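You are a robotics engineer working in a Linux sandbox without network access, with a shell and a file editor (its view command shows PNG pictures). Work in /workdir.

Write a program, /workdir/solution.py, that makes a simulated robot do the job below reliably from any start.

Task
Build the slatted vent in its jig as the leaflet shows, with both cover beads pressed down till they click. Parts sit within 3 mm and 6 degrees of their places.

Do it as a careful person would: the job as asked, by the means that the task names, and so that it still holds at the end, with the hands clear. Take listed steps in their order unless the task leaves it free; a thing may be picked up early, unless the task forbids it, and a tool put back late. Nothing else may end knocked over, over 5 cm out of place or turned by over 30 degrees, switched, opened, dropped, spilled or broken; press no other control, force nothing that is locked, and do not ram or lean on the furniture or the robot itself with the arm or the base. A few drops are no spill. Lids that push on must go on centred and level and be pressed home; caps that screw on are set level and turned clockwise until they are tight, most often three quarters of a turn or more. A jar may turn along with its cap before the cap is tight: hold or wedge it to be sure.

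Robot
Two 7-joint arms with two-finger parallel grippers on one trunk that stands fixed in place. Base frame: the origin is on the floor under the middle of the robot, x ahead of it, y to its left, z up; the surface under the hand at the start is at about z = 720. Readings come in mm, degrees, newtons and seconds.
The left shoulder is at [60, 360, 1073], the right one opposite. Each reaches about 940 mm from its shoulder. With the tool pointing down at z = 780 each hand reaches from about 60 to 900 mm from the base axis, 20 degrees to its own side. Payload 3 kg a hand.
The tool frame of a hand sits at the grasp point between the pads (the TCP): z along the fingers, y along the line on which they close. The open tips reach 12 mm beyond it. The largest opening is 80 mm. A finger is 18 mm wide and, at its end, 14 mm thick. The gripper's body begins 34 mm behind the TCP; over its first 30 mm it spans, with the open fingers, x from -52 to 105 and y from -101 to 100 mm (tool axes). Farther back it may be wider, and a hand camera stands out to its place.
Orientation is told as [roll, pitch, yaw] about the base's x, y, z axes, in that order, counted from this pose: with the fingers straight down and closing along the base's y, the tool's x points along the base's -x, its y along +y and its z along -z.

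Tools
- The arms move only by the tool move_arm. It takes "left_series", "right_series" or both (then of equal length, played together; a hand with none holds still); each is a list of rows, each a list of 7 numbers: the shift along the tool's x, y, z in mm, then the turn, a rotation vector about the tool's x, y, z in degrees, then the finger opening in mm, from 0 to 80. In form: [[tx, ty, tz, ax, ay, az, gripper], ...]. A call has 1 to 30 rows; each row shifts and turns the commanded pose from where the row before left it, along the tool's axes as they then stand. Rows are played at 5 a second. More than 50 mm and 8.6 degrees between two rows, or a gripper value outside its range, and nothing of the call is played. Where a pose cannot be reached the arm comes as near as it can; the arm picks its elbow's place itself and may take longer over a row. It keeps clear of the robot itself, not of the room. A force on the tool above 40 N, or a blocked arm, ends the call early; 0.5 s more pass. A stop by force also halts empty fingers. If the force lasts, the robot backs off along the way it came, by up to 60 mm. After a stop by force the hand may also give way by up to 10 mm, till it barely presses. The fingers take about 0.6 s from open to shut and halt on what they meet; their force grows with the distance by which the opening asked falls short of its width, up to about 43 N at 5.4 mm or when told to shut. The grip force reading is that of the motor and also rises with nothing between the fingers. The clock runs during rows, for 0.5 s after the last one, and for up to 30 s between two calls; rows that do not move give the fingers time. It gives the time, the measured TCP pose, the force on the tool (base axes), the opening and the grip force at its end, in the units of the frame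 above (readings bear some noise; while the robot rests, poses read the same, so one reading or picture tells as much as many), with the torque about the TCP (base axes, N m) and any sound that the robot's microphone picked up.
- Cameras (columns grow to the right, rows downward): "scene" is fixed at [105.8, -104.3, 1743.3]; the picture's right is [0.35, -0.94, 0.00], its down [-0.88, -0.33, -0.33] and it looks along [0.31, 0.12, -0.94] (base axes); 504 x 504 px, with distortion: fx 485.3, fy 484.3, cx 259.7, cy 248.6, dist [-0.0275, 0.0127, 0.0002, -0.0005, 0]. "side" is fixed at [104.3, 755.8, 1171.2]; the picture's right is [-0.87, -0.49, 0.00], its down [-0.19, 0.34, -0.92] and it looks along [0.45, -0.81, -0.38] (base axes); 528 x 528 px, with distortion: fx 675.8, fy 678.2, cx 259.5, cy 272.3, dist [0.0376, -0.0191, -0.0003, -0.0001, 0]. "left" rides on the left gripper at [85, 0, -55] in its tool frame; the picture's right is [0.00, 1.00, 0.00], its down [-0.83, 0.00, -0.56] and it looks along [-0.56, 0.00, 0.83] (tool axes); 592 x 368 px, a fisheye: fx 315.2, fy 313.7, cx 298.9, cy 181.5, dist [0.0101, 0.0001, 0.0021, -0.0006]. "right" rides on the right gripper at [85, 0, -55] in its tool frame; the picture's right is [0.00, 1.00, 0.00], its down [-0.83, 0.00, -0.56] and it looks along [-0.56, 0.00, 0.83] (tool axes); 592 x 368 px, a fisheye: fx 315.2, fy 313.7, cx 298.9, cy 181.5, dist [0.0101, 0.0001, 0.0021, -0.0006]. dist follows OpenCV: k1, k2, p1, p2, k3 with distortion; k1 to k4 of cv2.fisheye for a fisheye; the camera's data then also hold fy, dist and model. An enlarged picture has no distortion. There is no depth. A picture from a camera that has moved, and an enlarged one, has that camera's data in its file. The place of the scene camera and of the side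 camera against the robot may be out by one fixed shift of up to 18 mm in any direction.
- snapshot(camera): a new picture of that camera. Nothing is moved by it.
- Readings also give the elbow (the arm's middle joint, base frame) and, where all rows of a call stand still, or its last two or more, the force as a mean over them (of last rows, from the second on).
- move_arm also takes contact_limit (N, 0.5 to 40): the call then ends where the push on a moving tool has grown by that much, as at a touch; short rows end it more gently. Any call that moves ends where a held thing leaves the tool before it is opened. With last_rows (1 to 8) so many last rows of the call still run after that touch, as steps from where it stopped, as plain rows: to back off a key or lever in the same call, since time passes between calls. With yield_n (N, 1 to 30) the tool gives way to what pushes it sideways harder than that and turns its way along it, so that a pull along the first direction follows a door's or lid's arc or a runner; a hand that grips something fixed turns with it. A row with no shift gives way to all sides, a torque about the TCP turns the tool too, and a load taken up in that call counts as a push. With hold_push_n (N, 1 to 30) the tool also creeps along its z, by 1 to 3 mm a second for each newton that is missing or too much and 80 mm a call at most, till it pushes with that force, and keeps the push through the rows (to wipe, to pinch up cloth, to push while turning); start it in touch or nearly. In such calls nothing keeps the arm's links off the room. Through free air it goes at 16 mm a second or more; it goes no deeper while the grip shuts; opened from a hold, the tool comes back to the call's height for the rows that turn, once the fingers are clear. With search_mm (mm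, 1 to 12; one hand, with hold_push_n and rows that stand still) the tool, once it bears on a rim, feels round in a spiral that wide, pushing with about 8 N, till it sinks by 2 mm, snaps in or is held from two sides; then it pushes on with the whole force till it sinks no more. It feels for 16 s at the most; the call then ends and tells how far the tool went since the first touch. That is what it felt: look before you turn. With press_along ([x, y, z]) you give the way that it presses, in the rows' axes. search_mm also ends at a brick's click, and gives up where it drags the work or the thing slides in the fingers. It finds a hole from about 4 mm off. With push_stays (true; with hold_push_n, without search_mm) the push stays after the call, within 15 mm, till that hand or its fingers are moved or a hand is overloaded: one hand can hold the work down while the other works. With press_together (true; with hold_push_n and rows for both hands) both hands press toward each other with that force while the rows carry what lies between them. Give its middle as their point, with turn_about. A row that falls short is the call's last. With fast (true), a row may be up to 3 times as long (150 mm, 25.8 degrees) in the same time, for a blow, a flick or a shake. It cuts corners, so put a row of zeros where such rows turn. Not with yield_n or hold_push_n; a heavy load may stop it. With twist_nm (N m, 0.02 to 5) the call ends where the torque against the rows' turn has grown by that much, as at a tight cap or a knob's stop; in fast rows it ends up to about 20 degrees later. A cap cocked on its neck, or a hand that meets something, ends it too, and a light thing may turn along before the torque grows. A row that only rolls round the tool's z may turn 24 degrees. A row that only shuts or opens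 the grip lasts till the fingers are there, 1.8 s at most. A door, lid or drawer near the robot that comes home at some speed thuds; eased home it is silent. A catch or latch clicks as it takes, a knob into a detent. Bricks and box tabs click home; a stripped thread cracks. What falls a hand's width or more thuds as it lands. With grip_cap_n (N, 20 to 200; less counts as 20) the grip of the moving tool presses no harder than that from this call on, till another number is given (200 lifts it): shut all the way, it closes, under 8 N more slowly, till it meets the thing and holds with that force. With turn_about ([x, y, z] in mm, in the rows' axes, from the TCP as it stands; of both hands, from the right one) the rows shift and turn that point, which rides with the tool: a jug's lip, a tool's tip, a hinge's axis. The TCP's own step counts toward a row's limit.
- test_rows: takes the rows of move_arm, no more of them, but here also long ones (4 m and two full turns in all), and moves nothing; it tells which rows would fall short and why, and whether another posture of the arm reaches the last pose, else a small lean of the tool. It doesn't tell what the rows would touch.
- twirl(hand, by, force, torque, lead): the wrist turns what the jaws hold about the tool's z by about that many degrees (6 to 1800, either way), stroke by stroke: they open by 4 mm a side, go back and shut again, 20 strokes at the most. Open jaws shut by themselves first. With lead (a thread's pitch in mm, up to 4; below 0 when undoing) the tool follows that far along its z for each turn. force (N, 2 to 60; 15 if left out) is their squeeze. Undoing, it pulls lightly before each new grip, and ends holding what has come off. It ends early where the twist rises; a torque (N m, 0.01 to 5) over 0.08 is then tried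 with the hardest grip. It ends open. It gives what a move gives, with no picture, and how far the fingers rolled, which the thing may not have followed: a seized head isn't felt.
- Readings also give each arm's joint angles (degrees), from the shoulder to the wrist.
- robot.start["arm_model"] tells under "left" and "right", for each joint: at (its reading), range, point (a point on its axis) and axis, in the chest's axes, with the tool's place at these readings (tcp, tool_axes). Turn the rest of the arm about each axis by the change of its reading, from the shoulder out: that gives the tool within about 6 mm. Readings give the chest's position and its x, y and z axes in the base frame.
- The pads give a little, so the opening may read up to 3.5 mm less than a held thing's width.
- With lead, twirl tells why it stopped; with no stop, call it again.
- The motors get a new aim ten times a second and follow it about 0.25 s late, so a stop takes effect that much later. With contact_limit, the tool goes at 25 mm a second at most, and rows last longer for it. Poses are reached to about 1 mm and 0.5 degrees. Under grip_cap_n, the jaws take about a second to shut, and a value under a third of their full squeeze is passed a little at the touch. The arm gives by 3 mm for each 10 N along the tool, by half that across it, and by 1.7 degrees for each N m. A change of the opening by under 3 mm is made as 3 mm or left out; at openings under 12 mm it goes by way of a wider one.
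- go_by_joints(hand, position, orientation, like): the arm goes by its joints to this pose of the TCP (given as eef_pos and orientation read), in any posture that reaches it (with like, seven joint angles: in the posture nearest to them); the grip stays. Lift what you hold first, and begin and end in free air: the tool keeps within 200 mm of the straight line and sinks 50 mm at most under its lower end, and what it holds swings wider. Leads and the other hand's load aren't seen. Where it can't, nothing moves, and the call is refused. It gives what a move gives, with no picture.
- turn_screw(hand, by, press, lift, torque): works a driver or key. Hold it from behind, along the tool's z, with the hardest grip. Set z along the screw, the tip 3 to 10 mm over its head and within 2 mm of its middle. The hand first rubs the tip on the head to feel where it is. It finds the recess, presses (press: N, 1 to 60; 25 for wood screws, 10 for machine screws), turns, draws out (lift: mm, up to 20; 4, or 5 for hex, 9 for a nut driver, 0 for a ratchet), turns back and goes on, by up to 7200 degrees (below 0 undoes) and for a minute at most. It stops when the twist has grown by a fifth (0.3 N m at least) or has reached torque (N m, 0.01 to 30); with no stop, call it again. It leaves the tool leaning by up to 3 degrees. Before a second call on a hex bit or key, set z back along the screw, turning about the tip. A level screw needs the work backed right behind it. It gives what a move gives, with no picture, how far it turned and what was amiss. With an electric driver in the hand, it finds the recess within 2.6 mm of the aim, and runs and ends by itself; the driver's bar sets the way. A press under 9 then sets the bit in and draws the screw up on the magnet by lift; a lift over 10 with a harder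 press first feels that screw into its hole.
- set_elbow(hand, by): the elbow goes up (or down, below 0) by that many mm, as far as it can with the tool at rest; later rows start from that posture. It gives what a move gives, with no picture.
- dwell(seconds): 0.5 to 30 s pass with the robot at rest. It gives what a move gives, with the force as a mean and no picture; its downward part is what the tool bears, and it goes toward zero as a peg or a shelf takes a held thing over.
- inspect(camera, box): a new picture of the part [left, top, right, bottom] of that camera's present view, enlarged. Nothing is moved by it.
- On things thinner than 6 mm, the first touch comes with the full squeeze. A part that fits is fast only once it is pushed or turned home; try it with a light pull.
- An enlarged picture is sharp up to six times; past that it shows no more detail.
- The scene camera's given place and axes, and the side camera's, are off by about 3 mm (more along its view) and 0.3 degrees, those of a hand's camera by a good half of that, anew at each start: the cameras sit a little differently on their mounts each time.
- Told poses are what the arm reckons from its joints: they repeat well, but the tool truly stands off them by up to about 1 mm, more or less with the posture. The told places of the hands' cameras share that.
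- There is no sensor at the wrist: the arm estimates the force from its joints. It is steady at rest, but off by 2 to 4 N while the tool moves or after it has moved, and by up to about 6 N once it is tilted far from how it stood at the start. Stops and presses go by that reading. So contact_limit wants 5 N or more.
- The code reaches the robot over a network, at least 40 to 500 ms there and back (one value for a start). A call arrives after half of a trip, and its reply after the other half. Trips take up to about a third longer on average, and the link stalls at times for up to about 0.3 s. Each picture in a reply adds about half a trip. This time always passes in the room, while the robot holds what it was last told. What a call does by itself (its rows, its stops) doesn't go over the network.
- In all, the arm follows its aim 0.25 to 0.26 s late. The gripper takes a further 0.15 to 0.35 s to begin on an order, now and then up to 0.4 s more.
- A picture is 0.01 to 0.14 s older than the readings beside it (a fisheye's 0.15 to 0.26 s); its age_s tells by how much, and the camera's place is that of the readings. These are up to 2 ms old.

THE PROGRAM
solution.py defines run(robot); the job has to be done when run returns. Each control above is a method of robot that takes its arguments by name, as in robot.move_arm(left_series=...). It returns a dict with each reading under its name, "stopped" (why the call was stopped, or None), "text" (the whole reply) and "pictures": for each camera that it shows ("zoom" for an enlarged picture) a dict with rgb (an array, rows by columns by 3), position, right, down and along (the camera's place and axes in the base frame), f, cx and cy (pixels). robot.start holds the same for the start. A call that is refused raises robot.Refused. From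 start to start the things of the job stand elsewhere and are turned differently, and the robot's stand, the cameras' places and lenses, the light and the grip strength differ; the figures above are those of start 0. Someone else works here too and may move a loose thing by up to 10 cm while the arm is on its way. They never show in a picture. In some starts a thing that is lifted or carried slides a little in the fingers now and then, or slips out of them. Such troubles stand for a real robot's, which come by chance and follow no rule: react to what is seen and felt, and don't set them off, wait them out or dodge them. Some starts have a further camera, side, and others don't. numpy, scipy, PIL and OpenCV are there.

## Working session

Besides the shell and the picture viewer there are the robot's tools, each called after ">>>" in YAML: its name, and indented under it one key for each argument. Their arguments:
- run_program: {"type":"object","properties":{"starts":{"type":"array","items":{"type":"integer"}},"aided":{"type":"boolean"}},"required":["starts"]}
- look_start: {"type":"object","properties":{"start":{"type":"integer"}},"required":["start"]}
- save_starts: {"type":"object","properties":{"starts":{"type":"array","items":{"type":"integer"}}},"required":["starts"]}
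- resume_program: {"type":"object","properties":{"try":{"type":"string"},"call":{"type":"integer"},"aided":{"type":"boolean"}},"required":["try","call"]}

Start 0 reads:
time: 0.0
left_eef_pos: [533.3, 335.3, 1000.7]
left_orientation: [0.0, 0.0, 0.0]
left_ft_force: [0.0, 0.0, 0.0]
left_ft_torque: [0.0, 0.0, 0.0]
left_gripper_width: 80.1
left_gripper_force: 0.0
left_joint angles: [1.2, -7.3, 1.8, 138.2, 0.3, 49.1, 2.7]
left_elbow: [102.0, 357.0, 1397.2]
right_eef_pos: [585.4, -143.6, 1053.8]
right_orientation: [0.0, 0.0, 0.0]
right_ft_force: [0.0, 0.0, 0.0]
right_ft_torque: [0.0, 0.0, 0.0]
right_gripper_width: 80.1
right_gripper_force: 0.2
right_joint angles: [17.5, 4.4, 5.0, 115.7, -0.4, 59.9, 22.7]
right_elbow: [158.9, -320.8, 1381.9]
chest position: [0.1, -0.0, 1073.0]
chest axes: [[1.0, 0.0, 0.0], [0.0, 1.0, 0.0], [0.0, 0.0, 1.0]]
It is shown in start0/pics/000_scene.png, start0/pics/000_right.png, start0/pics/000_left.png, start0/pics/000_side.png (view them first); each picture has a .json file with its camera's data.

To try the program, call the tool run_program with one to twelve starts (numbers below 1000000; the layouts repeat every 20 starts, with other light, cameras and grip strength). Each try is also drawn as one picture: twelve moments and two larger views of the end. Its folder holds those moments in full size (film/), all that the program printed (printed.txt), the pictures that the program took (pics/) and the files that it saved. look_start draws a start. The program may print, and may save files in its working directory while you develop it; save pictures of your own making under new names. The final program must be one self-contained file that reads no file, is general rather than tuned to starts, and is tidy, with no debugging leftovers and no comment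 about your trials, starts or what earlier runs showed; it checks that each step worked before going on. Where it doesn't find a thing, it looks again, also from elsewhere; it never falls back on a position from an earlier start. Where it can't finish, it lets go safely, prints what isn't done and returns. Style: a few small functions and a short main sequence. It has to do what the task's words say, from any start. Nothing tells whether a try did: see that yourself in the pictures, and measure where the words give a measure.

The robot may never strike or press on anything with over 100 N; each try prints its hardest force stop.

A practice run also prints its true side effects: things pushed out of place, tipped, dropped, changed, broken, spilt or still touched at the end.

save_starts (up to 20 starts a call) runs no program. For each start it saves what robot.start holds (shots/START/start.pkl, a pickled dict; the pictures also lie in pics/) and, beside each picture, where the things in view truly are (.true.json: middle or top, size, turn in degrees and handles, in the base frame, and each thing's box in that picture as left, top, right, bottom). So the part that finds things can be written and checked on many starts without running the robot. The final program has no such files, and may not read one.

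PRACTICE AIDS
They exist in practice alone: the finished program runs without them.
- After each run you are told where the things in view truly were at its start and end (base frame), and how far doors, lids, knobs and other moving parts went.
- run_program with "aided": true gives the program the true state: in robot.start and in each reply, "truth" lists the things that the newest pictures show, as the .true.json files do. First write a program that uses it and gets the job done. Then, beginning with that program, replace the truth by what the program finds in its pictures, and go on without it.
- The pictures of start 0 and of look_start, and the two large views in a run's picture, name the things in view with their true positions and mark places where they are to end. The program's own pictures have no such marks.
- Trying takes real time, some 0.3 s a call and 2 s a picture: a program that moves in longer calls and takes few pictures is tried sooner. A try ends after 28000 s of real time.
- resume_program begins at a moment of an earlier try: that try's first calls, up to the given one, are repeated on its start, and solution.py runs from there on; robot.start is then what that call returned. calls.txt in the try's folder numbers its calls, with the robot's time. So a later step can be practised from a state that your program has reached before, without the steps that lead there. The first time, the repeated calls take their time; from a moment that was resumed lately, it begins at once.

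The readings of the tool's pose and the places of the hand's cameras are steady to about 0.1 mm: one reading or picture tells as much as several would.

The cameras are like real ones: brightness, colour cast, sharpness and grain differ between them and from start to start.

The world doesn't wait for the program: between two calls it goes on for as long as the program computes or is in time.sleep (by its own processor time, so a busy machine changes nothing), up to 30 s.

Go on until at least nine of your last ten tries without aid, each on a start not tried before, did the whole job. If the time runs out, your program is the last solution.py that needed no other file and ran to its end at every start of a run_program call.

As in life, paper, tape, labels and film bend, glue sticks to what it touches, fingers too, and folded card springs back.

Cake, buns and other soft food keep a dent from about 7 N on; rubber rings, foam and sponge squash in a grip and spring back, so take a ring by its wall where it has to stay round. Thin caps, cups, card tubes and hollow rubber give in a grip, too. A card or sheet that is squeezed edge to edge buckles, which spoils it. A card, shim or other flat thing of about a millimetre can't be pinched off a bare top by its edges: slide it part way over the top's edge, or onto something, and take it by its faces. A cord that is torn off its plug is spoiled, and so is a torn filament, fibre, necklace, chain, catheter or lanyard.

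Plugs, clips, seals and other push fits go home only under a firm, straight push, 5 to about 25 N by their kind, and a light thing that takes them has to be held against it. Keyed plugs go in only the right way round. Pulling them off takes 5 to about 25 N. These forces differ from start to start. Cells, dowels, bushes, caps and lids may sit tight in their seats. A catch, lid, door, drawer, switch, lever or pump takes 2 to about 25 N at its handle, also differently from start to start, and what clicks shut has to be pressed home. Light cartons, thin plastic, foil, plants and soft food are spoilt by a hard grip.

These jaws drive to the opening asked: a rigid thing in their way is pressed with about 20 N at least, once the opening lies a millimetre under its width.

```bash
cd /workdir; ls -laR . | head -50; for f in start0/pics/*.json; do echo $f; cat $f; echo; done; nproc; free -g; python3 -c "import cv2, scipy, numpy; print(cv2.__version__, scipy.__version__, numpy.__version__)"
```

```text
.:
total 16
drwxr-xr-x  4 agent agent 4096 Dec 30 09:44 .
drwxr-xr-x 22 root  root  4096 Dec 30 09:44 ..
drwxr-xr-x  2 agent agent 4096 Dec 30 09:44 pics
drwxr-xr-x  3 agent agent 4096 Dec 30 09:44 start0

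./pics:
total 8
drwxr-xr-x 2 agent agent 4096 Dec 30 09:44 .
drwxr-xr-x 4 agent agent 4096 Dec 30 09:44 ..

./start0:
total 12
drwxr-xr-x 3 agent agent 4096 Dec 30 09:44 .
drwxr-xr-x 4 agent agent 4096 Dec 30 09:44 ..
drwxr-xr-x 2 agent agent 4096 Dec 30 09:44 pics

./start0/pics:
total 1444
drwxr-xr-x 2 agent agent   4096 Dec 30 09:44 .
drwxr-xr-x 3 agent agent   4096 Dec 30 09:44 ..
-rw-r--r-- 1 agent agent    268 Jan  1  1970 000_left.json
-rw-r--r-- 1 agent agent 294261 Jan  1  1970 000_left.png
-rw-r--r-- 1 agent agent    270 Jan  1  1970 000_right.json
-rw-r--r-- 1 agent agent 289471 Jan  1  1970 000_right.png
-rw-r--r-- 1 agent agent    273 Jan  1  1970 000_scene.json
-rw-r--r-- 1 agent agent 414070 Jan  1  1970 000_scene.png
-rw-r--r-- 1 agent agent    276 Jan  1  1970 000_side.json
-rw-r--r-- 1 agent agent 449963 Jan  1  1970 000_side.png
start0/pics/000_left.json
{"position": [448.4, 336.1, 1056.1], "right": [0.0002, 1.0, 0.0009], "down": [0.8274, -0.0007, 0.5616], "along": [0.5616, 0.0006, -0.8274], "f": 315.2, "cx": 298.9, "cy": 181.5, "fy": 313.7, "dist": [0.0101, 0.0001, 0.0021, -0.0006], "model": "fisheye", "age_s": 0.23}
start0/pics/000_right.json
{"position": [500.7, -143.5, 1109.4], "right": [0.0009, 1.0, 0.0012], "down": [0.8271, -0.0015, 0.5621], "along": [0.5621, 0.0006, -0.8271], "f": 315.2, "cx": 298.9, "cy": 181.5, "fy": 313.7, "dist": [0.0101, 0.0001, 0.0021, -0.0006], "model": "fisheye", "age_s": 0.176}
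start0/pics/000_scene.json
{"position": [105.8, -104.3, 1743.3], "right": [0.3469, -0.9379, 0.0], "down": [-0.884, -0.327, -0.334], "along": [0.3133, 0.1159, -0.9426], "f": 485.3, "cx": 259.7, "cy": 248.6, "fy": 484.3, "dist": [-0.0275, 0.0127, 0.0002, -0.0005, 0], "model": "radial", "age_s": 0.091}
start0/pics/000_side.json
{"position": [104.3, 755.8, 1171.2], "right": [-0.8722, -0.4891, 0.0], "down": [-0.1879, 0.335, -0.9233], "along": [0.4516, -0.8053, -0.3841], "f": 675.8, "cx": 259.5, "cy": 272.3, "fy": 678.2, "dist": [0.0376, -0.0191, -0.0003, -0.0001, 0], "model": "radial", "age_s": 0.064}
2
               total        used        free      shared  buff/cache   available
Mem:               3           0           3           0           0           3
Swap:              0           0           0
4.12.0 1.16.1 2.3.5
```

View /workdir/start0/pics/000_scene.png

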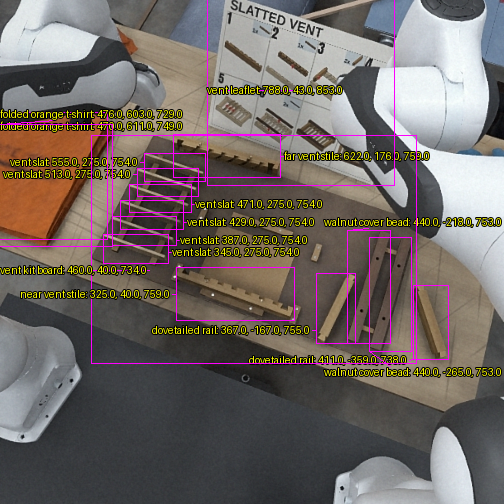

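View /workdir/start0/pics/000_right.png

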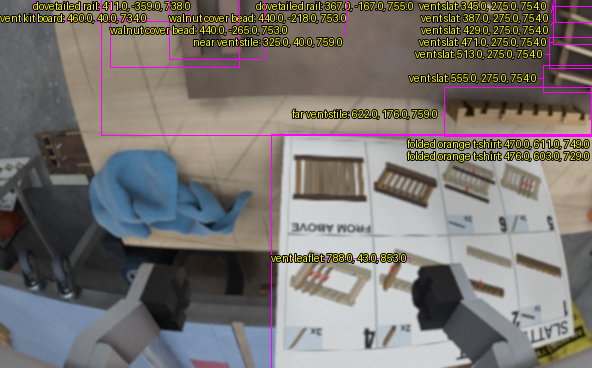

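View /workdir/start0/pics/000_left.png

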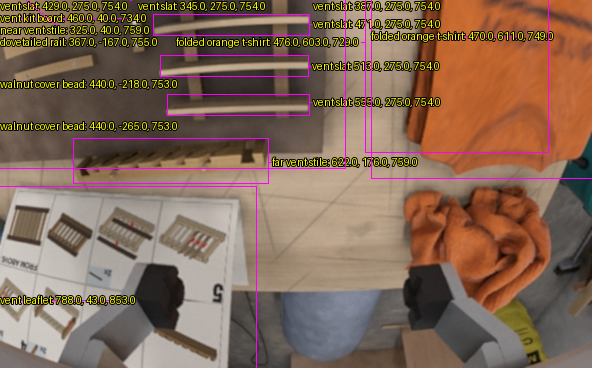

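View /workdir/start0/pics/000_side.png

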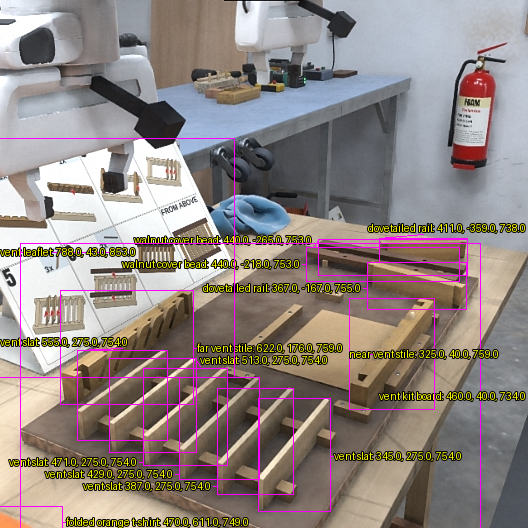

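>>> save_starts:
  starts: [0,1,2,3,4,5,6,7,8,9,10,11,12,13,14,15,16,17,18,19]

```text
shots/0: start.pkl, pics/000_scene.true.json, pics/000_right.true.json, pics/000_left.true.json, pics/000_side.true.json
shots/1: start.pkl, pics/000_scene.true.json, pics/000_right.true.json, pics/000_left.true.json, pics/000_side.true.json
shots/2: start.pkl, pics/000_scene.true.json, pics/000_right.true.json, pics/000_left.true.json, pics/000_side.true.json
shots/3: start.pkl, pics/000_scene.true.json, pics/000_right.true.json, pics/000_left.true.json, pics/000_side.true.json
shots/4: start.pkl, pics/000_scene.true.json, pics/000_right.true.json, pics/000_left.true.json, pics/000_side.true.json
shots/5: start.pkl, pics/000_scene.true.json, pics/000_right.true.json, pics/000_left.true.json, pics/000_side.true.json
shots/6: start.pkl, pics/000_scene.true.json, pics/000_right.true.json, pics/000_left.true.json, pics/000_side.true.json
shots/7: start.pkl, pics/000_scene.true.json, pics/000_right.true.json, pics/000_left.true.json, pics/000_side.true.json
shots/8: start.pkl, pics/000_scene.true.json, pics/000_right.true.json, pics/000_left.true.json, pics/000_side.true.json
shots/9: start.pkl, pics/000_scene.true.json, pics/000_right.true.json, pics/000_left.true.json, pics/000_side.true.json
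shots/10: start.pkl, pics/000_scene.true.json, pics/000_right.true.json, pics/000_left.true.json, pics/000_side.true.json
shots/11: start.pkl, pics/000_scene.true.json, pics/000_right.true.json, pics/000_left.true.json, pics/000_side.true.json
shots/12: start.pkl, pics/000_scene.true.json, pics/000_right.true.json, pics/000_left.true.json, pics/000_side.true.json
shots/13: start.pkl, pics/000_scene.true.json, pics/000_right.true.json, pics/000_left.true.json, pics/000_side.true.json
shots/14: start.pkl, pics/000_scene.true.json, pics/000_right.true.json, pics/000_left.true.json, pics/000_side.true.json
shots/15: start.pkl, pics/000_scene.true.json, pics/000_right.true.json, pics/000_left.true.json, pics/000_side.true.json
shots/16: start.pkl, pics/000_scene.true.json, pics/000_right.true.json, pics/000_left.true.json, pics/000_side.true.json
shots/17: start.pkl, pics/000_scene.true.json, pics/000_right.true.json, pics/000_left.true.json, pics/000_side.true.json
shots/18: start.pkl, pics/000_scene.true.json, pics/000_right.true.json, pics/000_left.true.json, pics/000_side.true.json
shots/19: start.pkl, pics/000_scene.true.json, pics/000_right.true.json, pics/000_left.true.json, pics/000_side.true.json
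```

```bash
cd /workdir; ls; ls shots/0 shots/0/pics; cat shots/0/pics/*scene*.true.json
```

```text
pics
shots
start0
shots/0:
pics
start.pkl

shots/0/pics:
000_left.json
000_left.png
000_left.true.json
000_right.json
000_right.png
000_right.true.json
000_scene.json
000_scene.png
000_scene.true.json
000_side.json
000_side.png
000_side.true.json
{"time_s": 0.0, "things": [{"name": "far vent stile", "centre": [622.0, 176.0, 759.0], "size": [250.0, 20.0, 44.0], "yaw": -86.0, "tilt": 0, "foot_top_z": [737.0, 781.0], "box": [173, 134, 280, 177]}, {"name": "dovetailed rail", "centre": [411.0, -359.0, 738.0], "size": [18.0, 150.0, 36.0], "yaw": -58.0, "tilt": 0, "foot_top_z": [720.0, 755.0], "box": [413, 285, 448, 359]}, {"name": "dovetailed rail", "centre": [367.0, -167.0, 755.0], "size": [18.0, 150.0, 36.0], "yaw": 82.0, "tilt": 0, "foot_top_z": [737.0, 772.0], "box": [316, 273, 355, 343]}, {"name": "vent slat", "centre": [345.0, 275.0, 754.0], "size": [6.0, 143.0, 35.0], "yaw": 0.0, "tilt": 0, "foot_top_z": [737.0, 772.0], "box": [103, 234, 168, 263]}, {"name": "vent slat", "centre": [387.0, 275.0, 754.0], "size": [6.0, 143.0, 35.0], "yaw": 0.0, "tilt": 0, "foot_top_z": [737.0, 772.0], "box": [112, 216, 176, 245]}, {"name": "vent slat", "centre": [429.0, 275.0, 754.0], "size": [6.0, 143.0, 35.0], "yaw": 0.0, "tilt": 0, "foot_top_z": [737.0, 772.0], "box": [120, 200, 183, 229]}, {"name": "vent slat", "centre": [471.0, 275.0, 754.0], "size": [6.0, 143.0, 35.0], "yaw": 0.0, "tilt": 0, "foot_top_z": [737.0, 772.0], "box": [129, 184, 191, 212]}, {"name": "vent slat", "centre": [513.0, 275.0, 754.0], "size": [6.0, 143.0, 35.0], "yaw": 0.0, "tilt": 0, "foot_top_z": [737.0, 772.0], "box": [137, 168, 198, 196]}, {"name": "vent slat", "centre": [555.0, 275.0, 754.0], "size": [6.0,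 143.0, 35.0], "yaw": 0.0, "tilt": 0, "foot_top_z": [737.0, 772.0], "box": [144, 153, 205, 181]}, {"name": "walnut cover bead", "centre": [440.0, -218.0, 753.0], "size": [250.0, 22.0, 9.0], "yaw": 0.0, "tilt": 0, "foot_top_z": [749.0, 758.0], "box": [347, 230, 390, 343]}, {"name": "walnut cover bead", "centre": [440.0, -265.0, 753.0], "size": [250.0, 22.0, 9.0], "yaw": 0.0, "tilt": 0, "foot_top_z": [749.0, 758.0], "box": [369, 237, 411, 351]}, {"name": "vent leaflet", "centre": [788.0, 43.0, 853.0], "size": [420.0, 193.0, 265.0], "yaw": -93.0, "tilt": 0, "foot_top_z": [720.0, 985.0], "box": [207, -6, 394, 185]}, {"name": "folded orange t-shirt", "centre": [470.0, 611.0, 749.0], "size": [286.0, 372.0, 20.0], "yaw": -89.0, "tilt": 0, "foot_top_z": [740.0, 759.0], "box": [-1, 112, 107, 239]}, {"name": "folded orange t-shirt", "centre": [476.0, 603.0, 729.0], "size": [286.0, 372.0, 20.0], "yaw": -91.0, "tilt": 0, "foot_top_z": [716.0, 742.0], "box": [-1, 124, 112, 246]}, {"name": "vent kit board", "centre": [460.0, 40.0, 734.0], "size": [650.0, 330.0, 29.0], "yaw": -90.0, "tilt": 0, "foot_top_z": [720.0, 749.0], "box": [91, 135, 416, 363]}, {"name": "near vent stile", "centre": [325.0, 40.0, 759.0], "size": [250.0, 20.0, 44.0], "yaw": -90.0, "tilt": 0, "foot_top_z": [737.0, 781.0], "box": [176, 267, 294, 320]}]}
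```

```bash
cd /workdir; mkdir -p dev; cat > dev/truth.py <<'E'
import json,glob,pickle
for s in range(20):
    th={}
    for f in sorted(glob.glob(f'shots/{s}/pics/*.true.json')):
        for t in json.load(open(f))['things']:
            th[(t['name'],tuple(t['centre']))]=t
    st=pickle.load(open(f'shots/{s}/start.pkl','rb'))
    print('==',s,list(st['pictures']), st['left_eef_pos'],st['right_eef_pos'],st['chest position'])
    for k,t in sorted(th.items()):
        print('   ',t['name'],t['centre'],t['size'],t['yaw'],t['tilt'],t['foot_top_z'], [k for k in t if k not in('name','centre','size','yaw','tilt','foot_top_z','box')] or '')
E
python3 dev/truth.py | awk '/^==/{n++} n<=6'; python3 -c "
import pickle
st=pickle.load(open('shots/0/start.pkl','rb'))
for k,v in st.items():
    if k!='pictures': print(k,':',v)
for k,v in st['pictures'].items(): print(k,{a:(b if a!='rgb' else b.shape) for a,b in v.items()})
"
```

```text
== 0 ['scene', 'right', 'left', 'side'] [533.3, 335.3, 1000.7] [585.4, -143.6, 1053.8] [0.1, -0.0, 1073.0]
    dovetailed rail [367.0, -167.0, 755.0] [18.0, 150.0, 36.0] 82.0 0 [737.0, 772.0] 
    dovetailed rail [411.0, -359.0, 738.0] [18.0, 150.0, 36.0] -58.0 0 [720.0, 755.0] 
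    far vent stile [622.0, 176.0, 759.0] [250.0, 20.0, 44.0] -86.0 0 [737.0, 781.0] 
    folded orange t-shirt [470.0, 611.0, 749.0] [286.0, 372.0, 20.0] -89.0 0 [740.0, 759.0] 
    folded orange t-shirt [476.0, 603.0, 729.0] [286.0, 372.0, 20.0] -91.0 0 [716.0, 742.0] 
    near vent stile [325.0, 40.0, 759.0] [250.0, 20.0, 44.0] -90.0 0 [737.0, 781.0] 
    vent kit board [460.0, 40.0, 734.0] [650.0, 330.0, 29.0] -90.0 0 [720.0, 749.0] 
    vent leaflet [788.0, 43.0, 853.0] [420.0, 193.0, 265.0] -93.0 0 [720.0, 985.0] 
    vent slat [345.0, 275.0, 754.0] [6.0, 143.0, 35.0] 0.0 0 [737.0, 772.0] 
    vent slat [387.0, 275.0, 754.0] [6.0, 143.0, 35.0] 0.0 0 [737.0, 772.0] 
    vent slat [429.0, 275.0, 754.0] [6.0, 143.0, 35.0] 0.0 0 [737.0, 772.0] 
    vent slat [471.0, 275.0, 754.0] [6.0, 143.0, 35.0] 0.0 0 [737.0, 772.0] 
    vent slat [513.0, 275.0, 754.0] [6.0, 143.0, 35.0] 0.0 0 [737.0, 772.0] 
    vent slat [555.0, 275.0, 754.0] [6.0, 143.0, 35.0] 0.0 0 [737.0, 772.0] 
    walnut cover bead [440.0, -265.0, 753.0] [250.0, 22.0, 9.0] 0.0 0 [749.0, 758.0] 
    walnut cover bead [440.0, -218.0, 753.0] [250.0, 22.0, 9.0] 0.0 0 [749.0, 758.0] 
== 1 ['scene', 'right', 'left', 'side'] [494.3, 170.9, 1079.0] [520.6, -224.5, 1018.3] [-0.1, -0.1, 1072.8]
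    dovetailed rail [453.0, -233.0, 755.0] [18.0, 150.0, 36.0] -91.0 0 [737.0, 772.0] 
    dovetailed rail [490.0, -411.0, 738.0] [18.0, 150.0, 36.0] 89.0 0 [720.0, 755.0] 
    far vent stile [610.0, -10.0, 759.0] [250.0, 20.0, 44.0] -90.0 0 [737.0, 781.0] 
    near vent stile [375.0, -10.0, 759.0] [250.0, 20.0, 44.0] -90.0 0 [737.0, 781.0] 
    vent kit board [510.0, -10.0, 734.0] [650.0, 330.0, 29.0] -90.0 0 [720.0, 749.0] 
    vent leaflet [827.0, 57.0, 853.0] [420.0, 193.0, 265.0] -92.0 0 [720.0, 985.0] 
    vent slat [395.0, 225.0, 754.0] [6.0, 143.0, 35.0] 0.0 0 [737.0, 772.0] 
    vent slat [437.0, 225.0, 754.0] [6.0, 143.0, 35.0] 0.0 0 [737.0, 772.0] 
    vent slat [479.0, 225.0, 754.0] [6.0, 143.0, 35.0] 0.0 0 [737.0, 772.0] 
    vent slat [521.0, 225.0, 754.0] [6.0, 143.0, 35.0] 0.0 0 [737.0, 772.0] 
    vent slat [563.0, 225.0, 754.0] [6.0, 143.0, 35.0] 0.0 0 [737.0, 772.0] 
    vent slat [605.0, 225.0, 754.0] [6.0, 143.0, 35.0] 0.0 0 [737.0, 772.0] 
    walnut cover bead [490.0, -315.0, 753.0] [250.0, 22.0, 9.0] 0.0 0 [749.0, 758.0] 
    walnut cover bead [490.0, -268.0, 753.0] [250.0, 22.0, 9.0] 0.0 0 [749.0, 758.0] 
== 2 ['scene', 'right', 'left', 'side'] [478.3, 357.5, 1066.5] [642.2, -126.9, 987.5] [-0.0, 0.1, 1073.2]
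stopped : None
text : time: 0.0
left_eef_pos: [533.3, 335.3, 1000.7]
left_orientation: [0.0, 0.0, 0.0]
left_ft_force: [0.0, 0.0, 0.0]
left_ft_torque: [0.0, 0.0, 0.0]
left_gripper_width: 80.1
left_gripper_force: 0.0
left_joint angles: [1.2, -7.3, 1.8, 138.2, 0.3, 49.1, 2.7]
left_elbow: [102.0, 357.0, 1397.2]
right_eef_pos: [585.4, -143.6, 1053.8]
right_orientation: [0.0, 0.0, 0.0]
right_ft_force: [0.0, 0.0, 0.0]
right_ft_torque: [0.0, 0.0, 0.0]
right_gripper_width: 80.1
right_gripper_force: 0.2
right_joint angles: [17.5, 4.4, 5.0, 115.7, -0.4, 59.9, 22.7]
right_elbow: [158.9, -320.8, 1381.9]
chest position: [0.1, -0.0, 1073.0]
chest axes: [[1.0, 0.0, 0.0], [0.0, 1.0, 0.0], [0.0, 0.0, 1.0]]
time : 0.0
left_eef_pos : [533.3, 335.3, 1000.7]
left_orientation : [0.0, 0.0, 0.0]
left_ft_force : [0.0, 0.0, 0.0]
left_ft_torque : [0.0, 0.0, 0.0]
left_gripper_width : 80.1
left_gripper_force : 0.0
left_joint angles : [1.2, -7.3, 1.8, 138.2, 0.3, 49.1, 2.7]
left_elbow : [102.0, 357.0, 1397.2]
right_eef_pos : [585.4, -143.6, 1053.8]
right_orientation : [0.0, 0.0, 0.0]
right_ft_force : [0.0, 0.0, 0.0]
right_ft_torque : [0.0, 0.0, 0.0]
right_gripper_width : 80.1
right_gripper_force : 0.2
right_joint angles : [17.5, 4.4, 5.0, 115.7, -0.4, 59.9, 22.7]
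right_elbow : [158.9, -320.8, 1381.9]
chest position : [0.1, -0.0, 1073.0]
chest axes : [[1.0, 0.0, 0.0], [0.0, 1.0, 0.0], [0.0, 0.0, 1.0]]
arm_model : {'left': {'at': [1.16, -7.28, 1.78, 138.19, 0.29, 49.11, 2.74], 'range': [[-164.0, 164.0], [-99.0, 99.0], [-164.0, 164.0], [6.0, 174.0], [-164.0, 164.0], [-33.0, 179.0], [-209.0, 119.0]], 'point': [[60.0, 360.0, 0.0], [60.0, 360.0, 0.0], [20.0, 360.8, 313.5], [101.7, 356.6, 323.9], [445.5, 339.7, 134.8], [445.5, 339.7, 134.8], [533.3, 335.5, 27.7]], 'axis': [[0.0, 0.0, -1.0], [0.0203, 0.9998, 0.0], [0.1267, -0.0026, -0.9919], [0.0512, 0.9987, 0.0039], [-0.7548, 0.0361, 0.6549], [0.0479, 0.9989, 0.0001], [0.0005, -0.0002, 1.0]], 'slides': [False, False, False, False, False, False, False], 'tcp': [533.3, 335.5, -72.3], 'tool_axes': [[-1.0, 0.0001, 0.0005], [0.0001, 1.0, 0.0002], [-0.0005, 0.0002, -1.0]]}, 'right': {'at': [17.46, 4.43, 5.04, 115.66, -0.41, 59.89, 22.74], 'range': [[-164.0, 164.0], [-99.0, 99.0], [-164.0, 164.0], [6.0, 174.0], [-164.0, 164.0], [-33.0, 179.0], [-209.0, 119.0]], 'point': [[60.0, -360.0, 0.0], [60.0, -360.0, 0.0], [83.3, -352.7, 315.1], [159.3, -321.2, 308.7], [504.2, -177.5, 187.7], [504.2, -177.5, 187.7], [585.4, -143.5, 80.7]], 'axis': [[0.0, 0.0, 1.0], [-0.3, 0.9539, 0.0], [0.0737, 0.0232, 0.997], [-0.3824, 0.924, 0.0068], [0.7983, 0.3341, -0.5011], [-0.3858, 0.9226, 0.0006], [0.0003, 0.0007, -1.0]], 'slides': [False, False, False, False, False, False, False], 'tcp': [585.4, -143.4, -19.3], 'tool_axes': [[-1.0, 0.0008, -0.0003], [0.0008, 1.0, 0.0008], [0.0003, 0.0007, -1.0]]}}
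scene {'position': array([ 105.8, -104.3, 1743.3]), 'right': array([ 0.3469, -0.9379,  0.    ]), 'down': array([-0.884, -0.327, -0.334]), 'along': array([ 0.3133,  0.1159, -0.9426]), 'f': 485.3, 'cx': 259.7, 'cy': 248.6, 'fy': 484.3, 'dist': array([-0.0275,  0.0127,  0.0002, -0.0005,  0.    ]), 'model': 'radial', 'age_s': 0.091, 'rgb': (504, 504, 3)}
right {'position': array([ 500.7, -143.5, 1109.4]), 'right': array([9.0e-04, 1.0e+00, 1.2e-03]), 'down': array([ 0.8271, -0.0015,  0.5621]), 'along': array([ 5.621e-01,  6.000e-04, -8.271e-01]), 'f': 315.2, 'cx': 298.9, 'cy': 181.5, 'fy': 313.7, 'dist': array([ 0.0101,  0.0001,  0.0021, -0.0006]), 'model': 'fisheye', 'age_s': 0.176, 'rgb': (368, 592, 3)}
left {'position': array([ 448.4,  336.1, 1056.1]), 'right': array([2.e-04, 1.e+00, 9.e-04]), 'down': array([ 8.274e-01, -7.000e-04,  5.616e-01]), 'along': array([ 5.616e-01,  6.000e-04, -8.274e-01]), 'f': 315.2, 'cx': 298.9, 'cy': 181.5, 'fy': 313.7, 'dist': array([ 0.0101,  0.0001,  0.0021, -0.0006]), 'model': 'fisheye', 'age_s': 0.23, 'rgb': (368, 592, 3)}
side {'position': array([ 104.3,  755.8, 1171.2]), 'right': array([-0.8722, -0.4891,  0.    ]), 'down': array([-0.1879,  0.335 , -0.9233]), 'along': array([ 0.4516, -0.8053, -0.3841]), 'f': 675.8, 'cx': 259.5, 'cy': 272.3, 'fy': 678.2, 'dist': array([ 0.0376, -0.0191, -0.0003, -0.0001,  0.    ]), 'model': 'radial', 'age_s': 0.064, 'rgb': (528, 528, 3)}Traceback (most recent call last):
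  File "/workdir/dev/truth.py", line 10, in <module>
    print('   ',t['name'],t['centre'],t['size'],t['yaw'],t['tilt'],t['foot_top_z'], [k for k in t if k not in('name','centre','size','yaw','tilt','foot_top_z','box')] or '')
                                      ~^^^^^^^^
KeyError: 'size'
```

```bash
cd /workdir; python3 -c "
from PIL import Image
ims=[Image.open(f'shots/{s}/pics/000_scene.png') for s in range(20)]
print([i.size for i in ims])
for b in range(2):
    W=Image.new('RGB',(504*4,504*3))
    for i,im in enumerate(ims[b*10:b*10+10]): W.paste(im.resize((504,504)),((i%4)*504,(i//4)*504))
    W.save(f'dev/scenes{b}.png')
"
```

```text
[(504, 504), (504, 504), (504, 504), (504, 504), (504, 504), (504, 504), (504, 504), (504, 504), (504, 504), (504, 504), (504, 504), (504, 504), (504, 504), (504, 504), (504, 504), (504, 504), (504, 504), (504, 504), (504, 504), (504, 504)]
```

```bash
cd /workdir; cat > dev/truth.py <<'E'
import json,glob,pickle
for s in range(20):
    th={}
    for f in sorted(glob.glob(f'shots/{s}/pics/*.true.json')):
        for t in json.load(open(f))['things']:
            th[(t['name'],tuple(t.get('centre',t.get('top',[0]))))]=t
    st=pickle.load(open(f'shots/{s}/start.pkl','rb'))
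    b=[t for t in th.values() if t['name']=='vent kit board'][0]
    print('==',s,'side' in st['pictures'], st['left_eef_pos'],st['right_eef_pos'],'board',b['centre'],b['yaw'])
    out=[]
    for k,t in sorted(th.items()):
        if 'centre' not in t: out.append(str(t['name'])); continue
        c=t['centre']; rel=[int(c[0]-b['centre'][0]),int(c[1]-b['centre'][1]),int(c[2])]
        if t['name']=='vent kit board': continue
        if t['name']=='vent slat' and rel[0]!=-115: continue
        out.append(f"{t['name'][:14]} {rel} {t.get('yaw')}"+(f" T{t['tilt']}" if t.get('tilt') else ''))
    print('   ','; '.join(out))
E
python3 dev/truth.py
```

```text
== 0 True [533.3, 335.3, 1000.7] [585.4, -143.6, 1053.8] board [460.0, 40.0, 734.0] -90.0
    dovetailed rai [-93, -207, 755] 82.0; dovetailed rai [-49, -399, 738] -58.0; far vent stile [162, 136, 759] -86.0; folded orange  [10, 571, 749] -89.0; folded orange  [16, 563, 729] -91.0; near vent stil [-135, 0, 759] -90.0; vent leaflet [328, 3, 853] -93.0; vent slat [-115, 235, 754] 0.0; walnut cover b [-20, -305, 753] 0.0; walnut cover b [-20, -258, 753] 0.0
== 1 True [494.3, 170.9, 1079.0] [520.6, -224.5, 1018.3] board [510.0, -10.0, 734.0] -90.0
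    dovetailed rai [-57, -223, 755] -91.0; dovetailed rai [-20, -401, 738] 89.0; far vent stile [100, 0, 759] -90.0; near vent stil [-135, 0, 759] -90.0; vent leaflet [317, 67, 853] -92.0; vent slat [-115, 235, 754] 0.0; walnut cover b [-20, -305, 753] 0.0; walnut cover b [-20, -258, 753] 0.0
== 2 True [478.3, 357.5, 1066.5] [642.2, -126.9, 987.5] board [510.0, 90.0, 734.0] -90.0
    buffing cloth [338, -404, 739] None; dovetailed rai [-83, -190, 755] -90.0; dovetailed rai [83, -190, 755] -90.0; far vent stile [155, 67, 759] 91.0; folded orange  [10, 571, 749] -89.0; near vent stil [-135, 0, 759] -90.0; vent leaflet [309, 45, 853] -93.0; vent slat [-115, 235, 754] 0.0; walnut cover b [-20, -305, 753] 0.0; walnut cover b [-20, -258, 753] 0.0
== 3 True [619.1, 283.6, 1006.3] [609.1, -224.3, 1046.2] board [610.0, -10.0, 734.0] -90.0
    dovetailed rai [-83, -190, 755] -90.0; dovetailed rai [83, -190, 755] -90.0; far vent stile [100, 0, 759] -90.0; folded orange  [10, 571, 749] -89.0; folded orange  [16, 563, 729] -91.0; near vent stil [-135, 0, 759] -90.0; vent leaflet [301, -12, 853] -95.0; vent slat [-115, 235, 754] 0.0; walnut cover b [-20, -305, 753] 0.0; walnut cover b [-20, -258, 753] 0.0
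== 4 True [530.8, 326.9, 1046.9] [662.1, -195.8, 1066.9] board [510.0, 40.0, 734.0] -90.0
    buffing cloth [338, -404, 739] None; dovetailed rai [-83, -190, 755] -90.0; dovetailed rai [83, -190, 755] -90.0; far vent stile [100, 0, 759] -90.0; folded orange  [10, 571, 749] -89.0; folded orange  [16, 563, 729] -91.0; vent leaflet [314, 5, 853] -94.0; vent slat [-115, 235, 754] 0.0; walnut cover b [-20, -305, 753] 0.0; walnut cover b [-20, -258, 753] 0.0
== 5 True [557.4, 257.0, 1090.3] [583.5, -221.0, 1011.6] board [610.0, -10.0, 734.0] -90.0
    dovetailed rai [-113, -207, 755] 95.0; dovetailed rai [83, -190, 755] -90.0; far vent stile [100, 0, 759] -90.0; near vent stil [-135, 0, 759] -90.0; vent slat [-115, 235, 754] 0.0; walnut cover b [-20, -305, 753] 0.0; walnut cover b [-20, -258, 753] 0.0
== 6 True [614.2, 316.2, 1030.2] [497.3, -213.8, 994.0] board [460.0, -10.0, 734.0] -90.0
    dovetailed rai [-124, -187, 755] -111.0; dovetailed rai [83, -190, 755] -90.0; far vent stile [100, 0, 759] -90.0; folded orange  [10, 571, 749] -89.0; near vent stil [-135, 0, 759] -90.0; orange t-shirt [314, 579, 763] None; vent leaflet [323, 89, 853] -94.0; vent slat [-115, 235, 754] 0.0; walnut cover b [-20, -305, 753] 0.0; walnut cover b [-20, -258, 753] 0.0
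== 7 True [588.4, 356.8, 1087.8] [630.7, -190.0, 991.5] board [560.0, 40.0, 734.0] -90.0
    buffing cloth [338, -404, 739] None; dovetailed rai [-83, -190, 755] -90.0; dovetailed rai [83, -190, 755] -90.0; far vent stile [100, 0, 759] -90.0; folded orange  [10, 571, 749] -89.0; near vent stil [-135, 0, 759] -90.0; vent leaflet [309, -1, 853] -98.0; vent slat [-115, 235, 754] 0.0; walnut cover b [-20, -305, 753] 0.0; walnut cover b [-20, -258, 753] 0.0
== 8 True [457.0, 253.9, 1095.3] [675.6, -153.1, 1021.4] board [610.0, 90.0, 734.0] -90.0
    buffing cloth [338, -404, 739] None; dovetailed rai [-99, -184, 755] 107.0; dovetailed rai [-78, -380, 738] 64.0; far vent stile [100, 0, 759] -90.0; near vent stil [-135, 0, 759] -90.0; vent leaflet [303, -10, 853] -89.0; vent slat [-115, 235, 754] 0.0; walnut cover b [-20, -305, 753] 0.0; walnut cover b [-20, -258, 753] 0.0
== 9 True [463.3, 301.9, 1053.0] [603.9, -175.9, 1088.8] board [560.0, 90.0, 734.0] -90.0
    dovetailed rai [-10, -395, 738] -38.0; dovetailed rai [27, -209, 755] -91.0; far vent stile [100, 0, 759] -90.0; near vent stil [-135, 0, 759] -90.0; vent slat [-115, 235, 754] 0.0; walnut cover b [-20, -305, 753] 0.0; walnut cover b [-20, -258, 753] 0.0
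== 10 True [444.6, 299.1, 1055.9] [554.8, -120.7, 1064.2] board [610.0, 90.0, 734.0] -90.0
    dovetailed rai [-83, -190, 755] -90.0; dovetailed rai [53, -369, 738] -95.0; far vent stile [100, 0, 759] -90.0; near vent stil [-135, 0, 759] -90.0; vent slat [-115, 235, 754] 0.0; walnut cover b [-20, -305, 753] 0.0; walnut cover b [-20, -258, 753] 0.0
== 11 True [439.1, 283.5, 1089.1] [483.6, -40.5, 1042.5] board [560.0, 140.0, 734.0] -90.0
    dovetailed rai [-82, -167, 755] 98.0; dovetailed rai [-77, -364, 738] -105.0; far vent stile [100, 0, 759] -90.0; near vent stil [-135, 0, 759] -90.0; vent slat [-115, 235, 754] 0.0; walnut cover b [-20, -305, 753] 0.0; walnut cover b [-20, -258, 753] 0.0
== 12 True [571.3, 258.0, 1074.7] [545.4, -168.6, 1086.7] board [460.0, -10.0, 734.0] -90.0
    dovetailed rai [-83, -190, 755] -90.0; dovetailed rai [101, -189, 755] 81.0; far vent stile [100, 0, 759] -90.0; near vent stil [-135, 0, 759] -90.0; vent leaflet [315, 83, 853] -91.0; vent slat [-115, 235, 754] 0.0; walnut cover b [-20, -305, 753] 0.0; walnut cover b [-20, -258, 753] 0.0
== 13 True [591.3, 295.7, 1069.8] [608.8, -257.4, 1059.4] board [610.0, -10.0, 734.0] -90.0
    dovetailed rai [-83, -190, 755] -90.0; dovetailed rai [83, -190, 755] -90.0; far vent stile [100, 0, 759] -90.0; folded orange  [10, 571, 749] -89.0; folded orange  [16, 563, 729] -91.0; near vent stil [-135, 0, 759] -90.0; vent slat [-115, 235, 754] 0.0; walnut cover b [-20, -305, 753] 0.0; walnut cover b [-20, -258, 753] 0.0
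== 14 True [585.7, 369.9, 1067.2] [514.8, -101.5, 1074.5] board [460.0, 90.0, 734.0] -90.0
    dovetailed rai [-113, -163, 755] 96.0; dovetailed rai [83, -190, 755] -90.0; far vent stile [100, 0, 759] -90.0; folded orange  [10, 571, 749] -89.0; near vent stil [-135, 0, 759] -90.0; vent leaflet [314, -2, 853] -89.0; vent slat [-115, 235, 754] 0.0; walnut cover b [-20, -305, 753] 0.0; walnut cover b [-20, -258, 753] 0.0
== 15 True [462.2, 243.3, 1034.4] [660.9, -189.3, 1074.5] board [660.0, 40.0, 734.0] -90.0
    dovetailed rai [-12, -344, 738] 90.0; dovetailed rai [83, -190, 755] -90.0; far vent stile [100, 0, 759] -90.0; near vent stil [-135, 0, 759] -90.0; vent slat [-115, 235, 754] 0.0; walnut cover b [-20, -305, 753] 0.0; walnut cover b [-20, -258, 753] 0.0
== 16 True [516.1, 207.5, 994.2] [633.4, -200.1, 1075.2] board [510.0, -10.0, 734.0] -90.0
    dovetailed rai [-83, -190, 755] -90.0; dovetailed rai [83, -190, 755] -90.0; far vent stile [100, 0, 759] -90.0; folded orange  [10, 571, 749] -89.0; folded orange  [16, 563, 729] -91.0; near vent stil [-135, 0, 759] -90.0; vent leaflet [311, -15, 853] -85.0; vent slat [-115, 235, 754] 0.0; walnut cover b [-20, -305, 753] 0.0; walnut cover b [-20, -258, 753] 0.0
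== 17 True [542.0, 304.7, 1077.7] [546.8, -255.8, 1068.1] board [460.0, -10.0, 734.0] -90.0
    buffing cloth [338, -404, 739] None; dovetailed rai [-83, -190, 755] -90.0; dovetailed rai [83, -190, 755] -90.0; far vent stile [100, 0, 759] -90.0; folded orange  [10, 571, 749] -89.0; folded orange  [16, 563, 729] -91.0; vent leaflet [319, 111, 853] -85.0; vent slat [-115, 235, 754] 0.0; walnut cover b [-20, -305, 753] 0.0; walnut cover b [-20, -258, 753] 0.0
== 18 True [457.5, 375.3, 988.3] [509.2, -90.1, 1016.9] board [510.0, 140.0, 734.0] -90.0
    dovetailed rai [-83, -190, 755] -90.0; dovetailed rai [83, -190, 755] -90.0; far vent stile [100, 0, 759] -90.0; folded orange  [10, 571, 749] -89.0; folded orange  [16, 563, 729] -91.0; near vent stil [-135, 0, 759] -90.0; vent slat [-115, 235, 754] 0.0; walnut cover b [-20, -305, 753] 0.0; walnut cover b [-20, -258, 753] 0.0
== 19 True [480.7, 460.5, 1010.5] [617.8, -129.0, 1044.5] board [610.0, 140.0, 734.0] -90.0
    dovetailed rai [-92, -195, 755] -108.0; dovetailed rai [83, -190, 755] -90.0; far vent stile [100, 0, 759] -90.0; folded orange  [10, 571, 749] -89.0; folded orange  [16, 563, 729] -91.0; near vent stil [-135, 0, 759] -90.0; vent slat [-115, 235, 754] 0.0; walnut cover b [-20, -305, 753] 0.0; walnut cover b [-20, -258, 753] 0.0
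```

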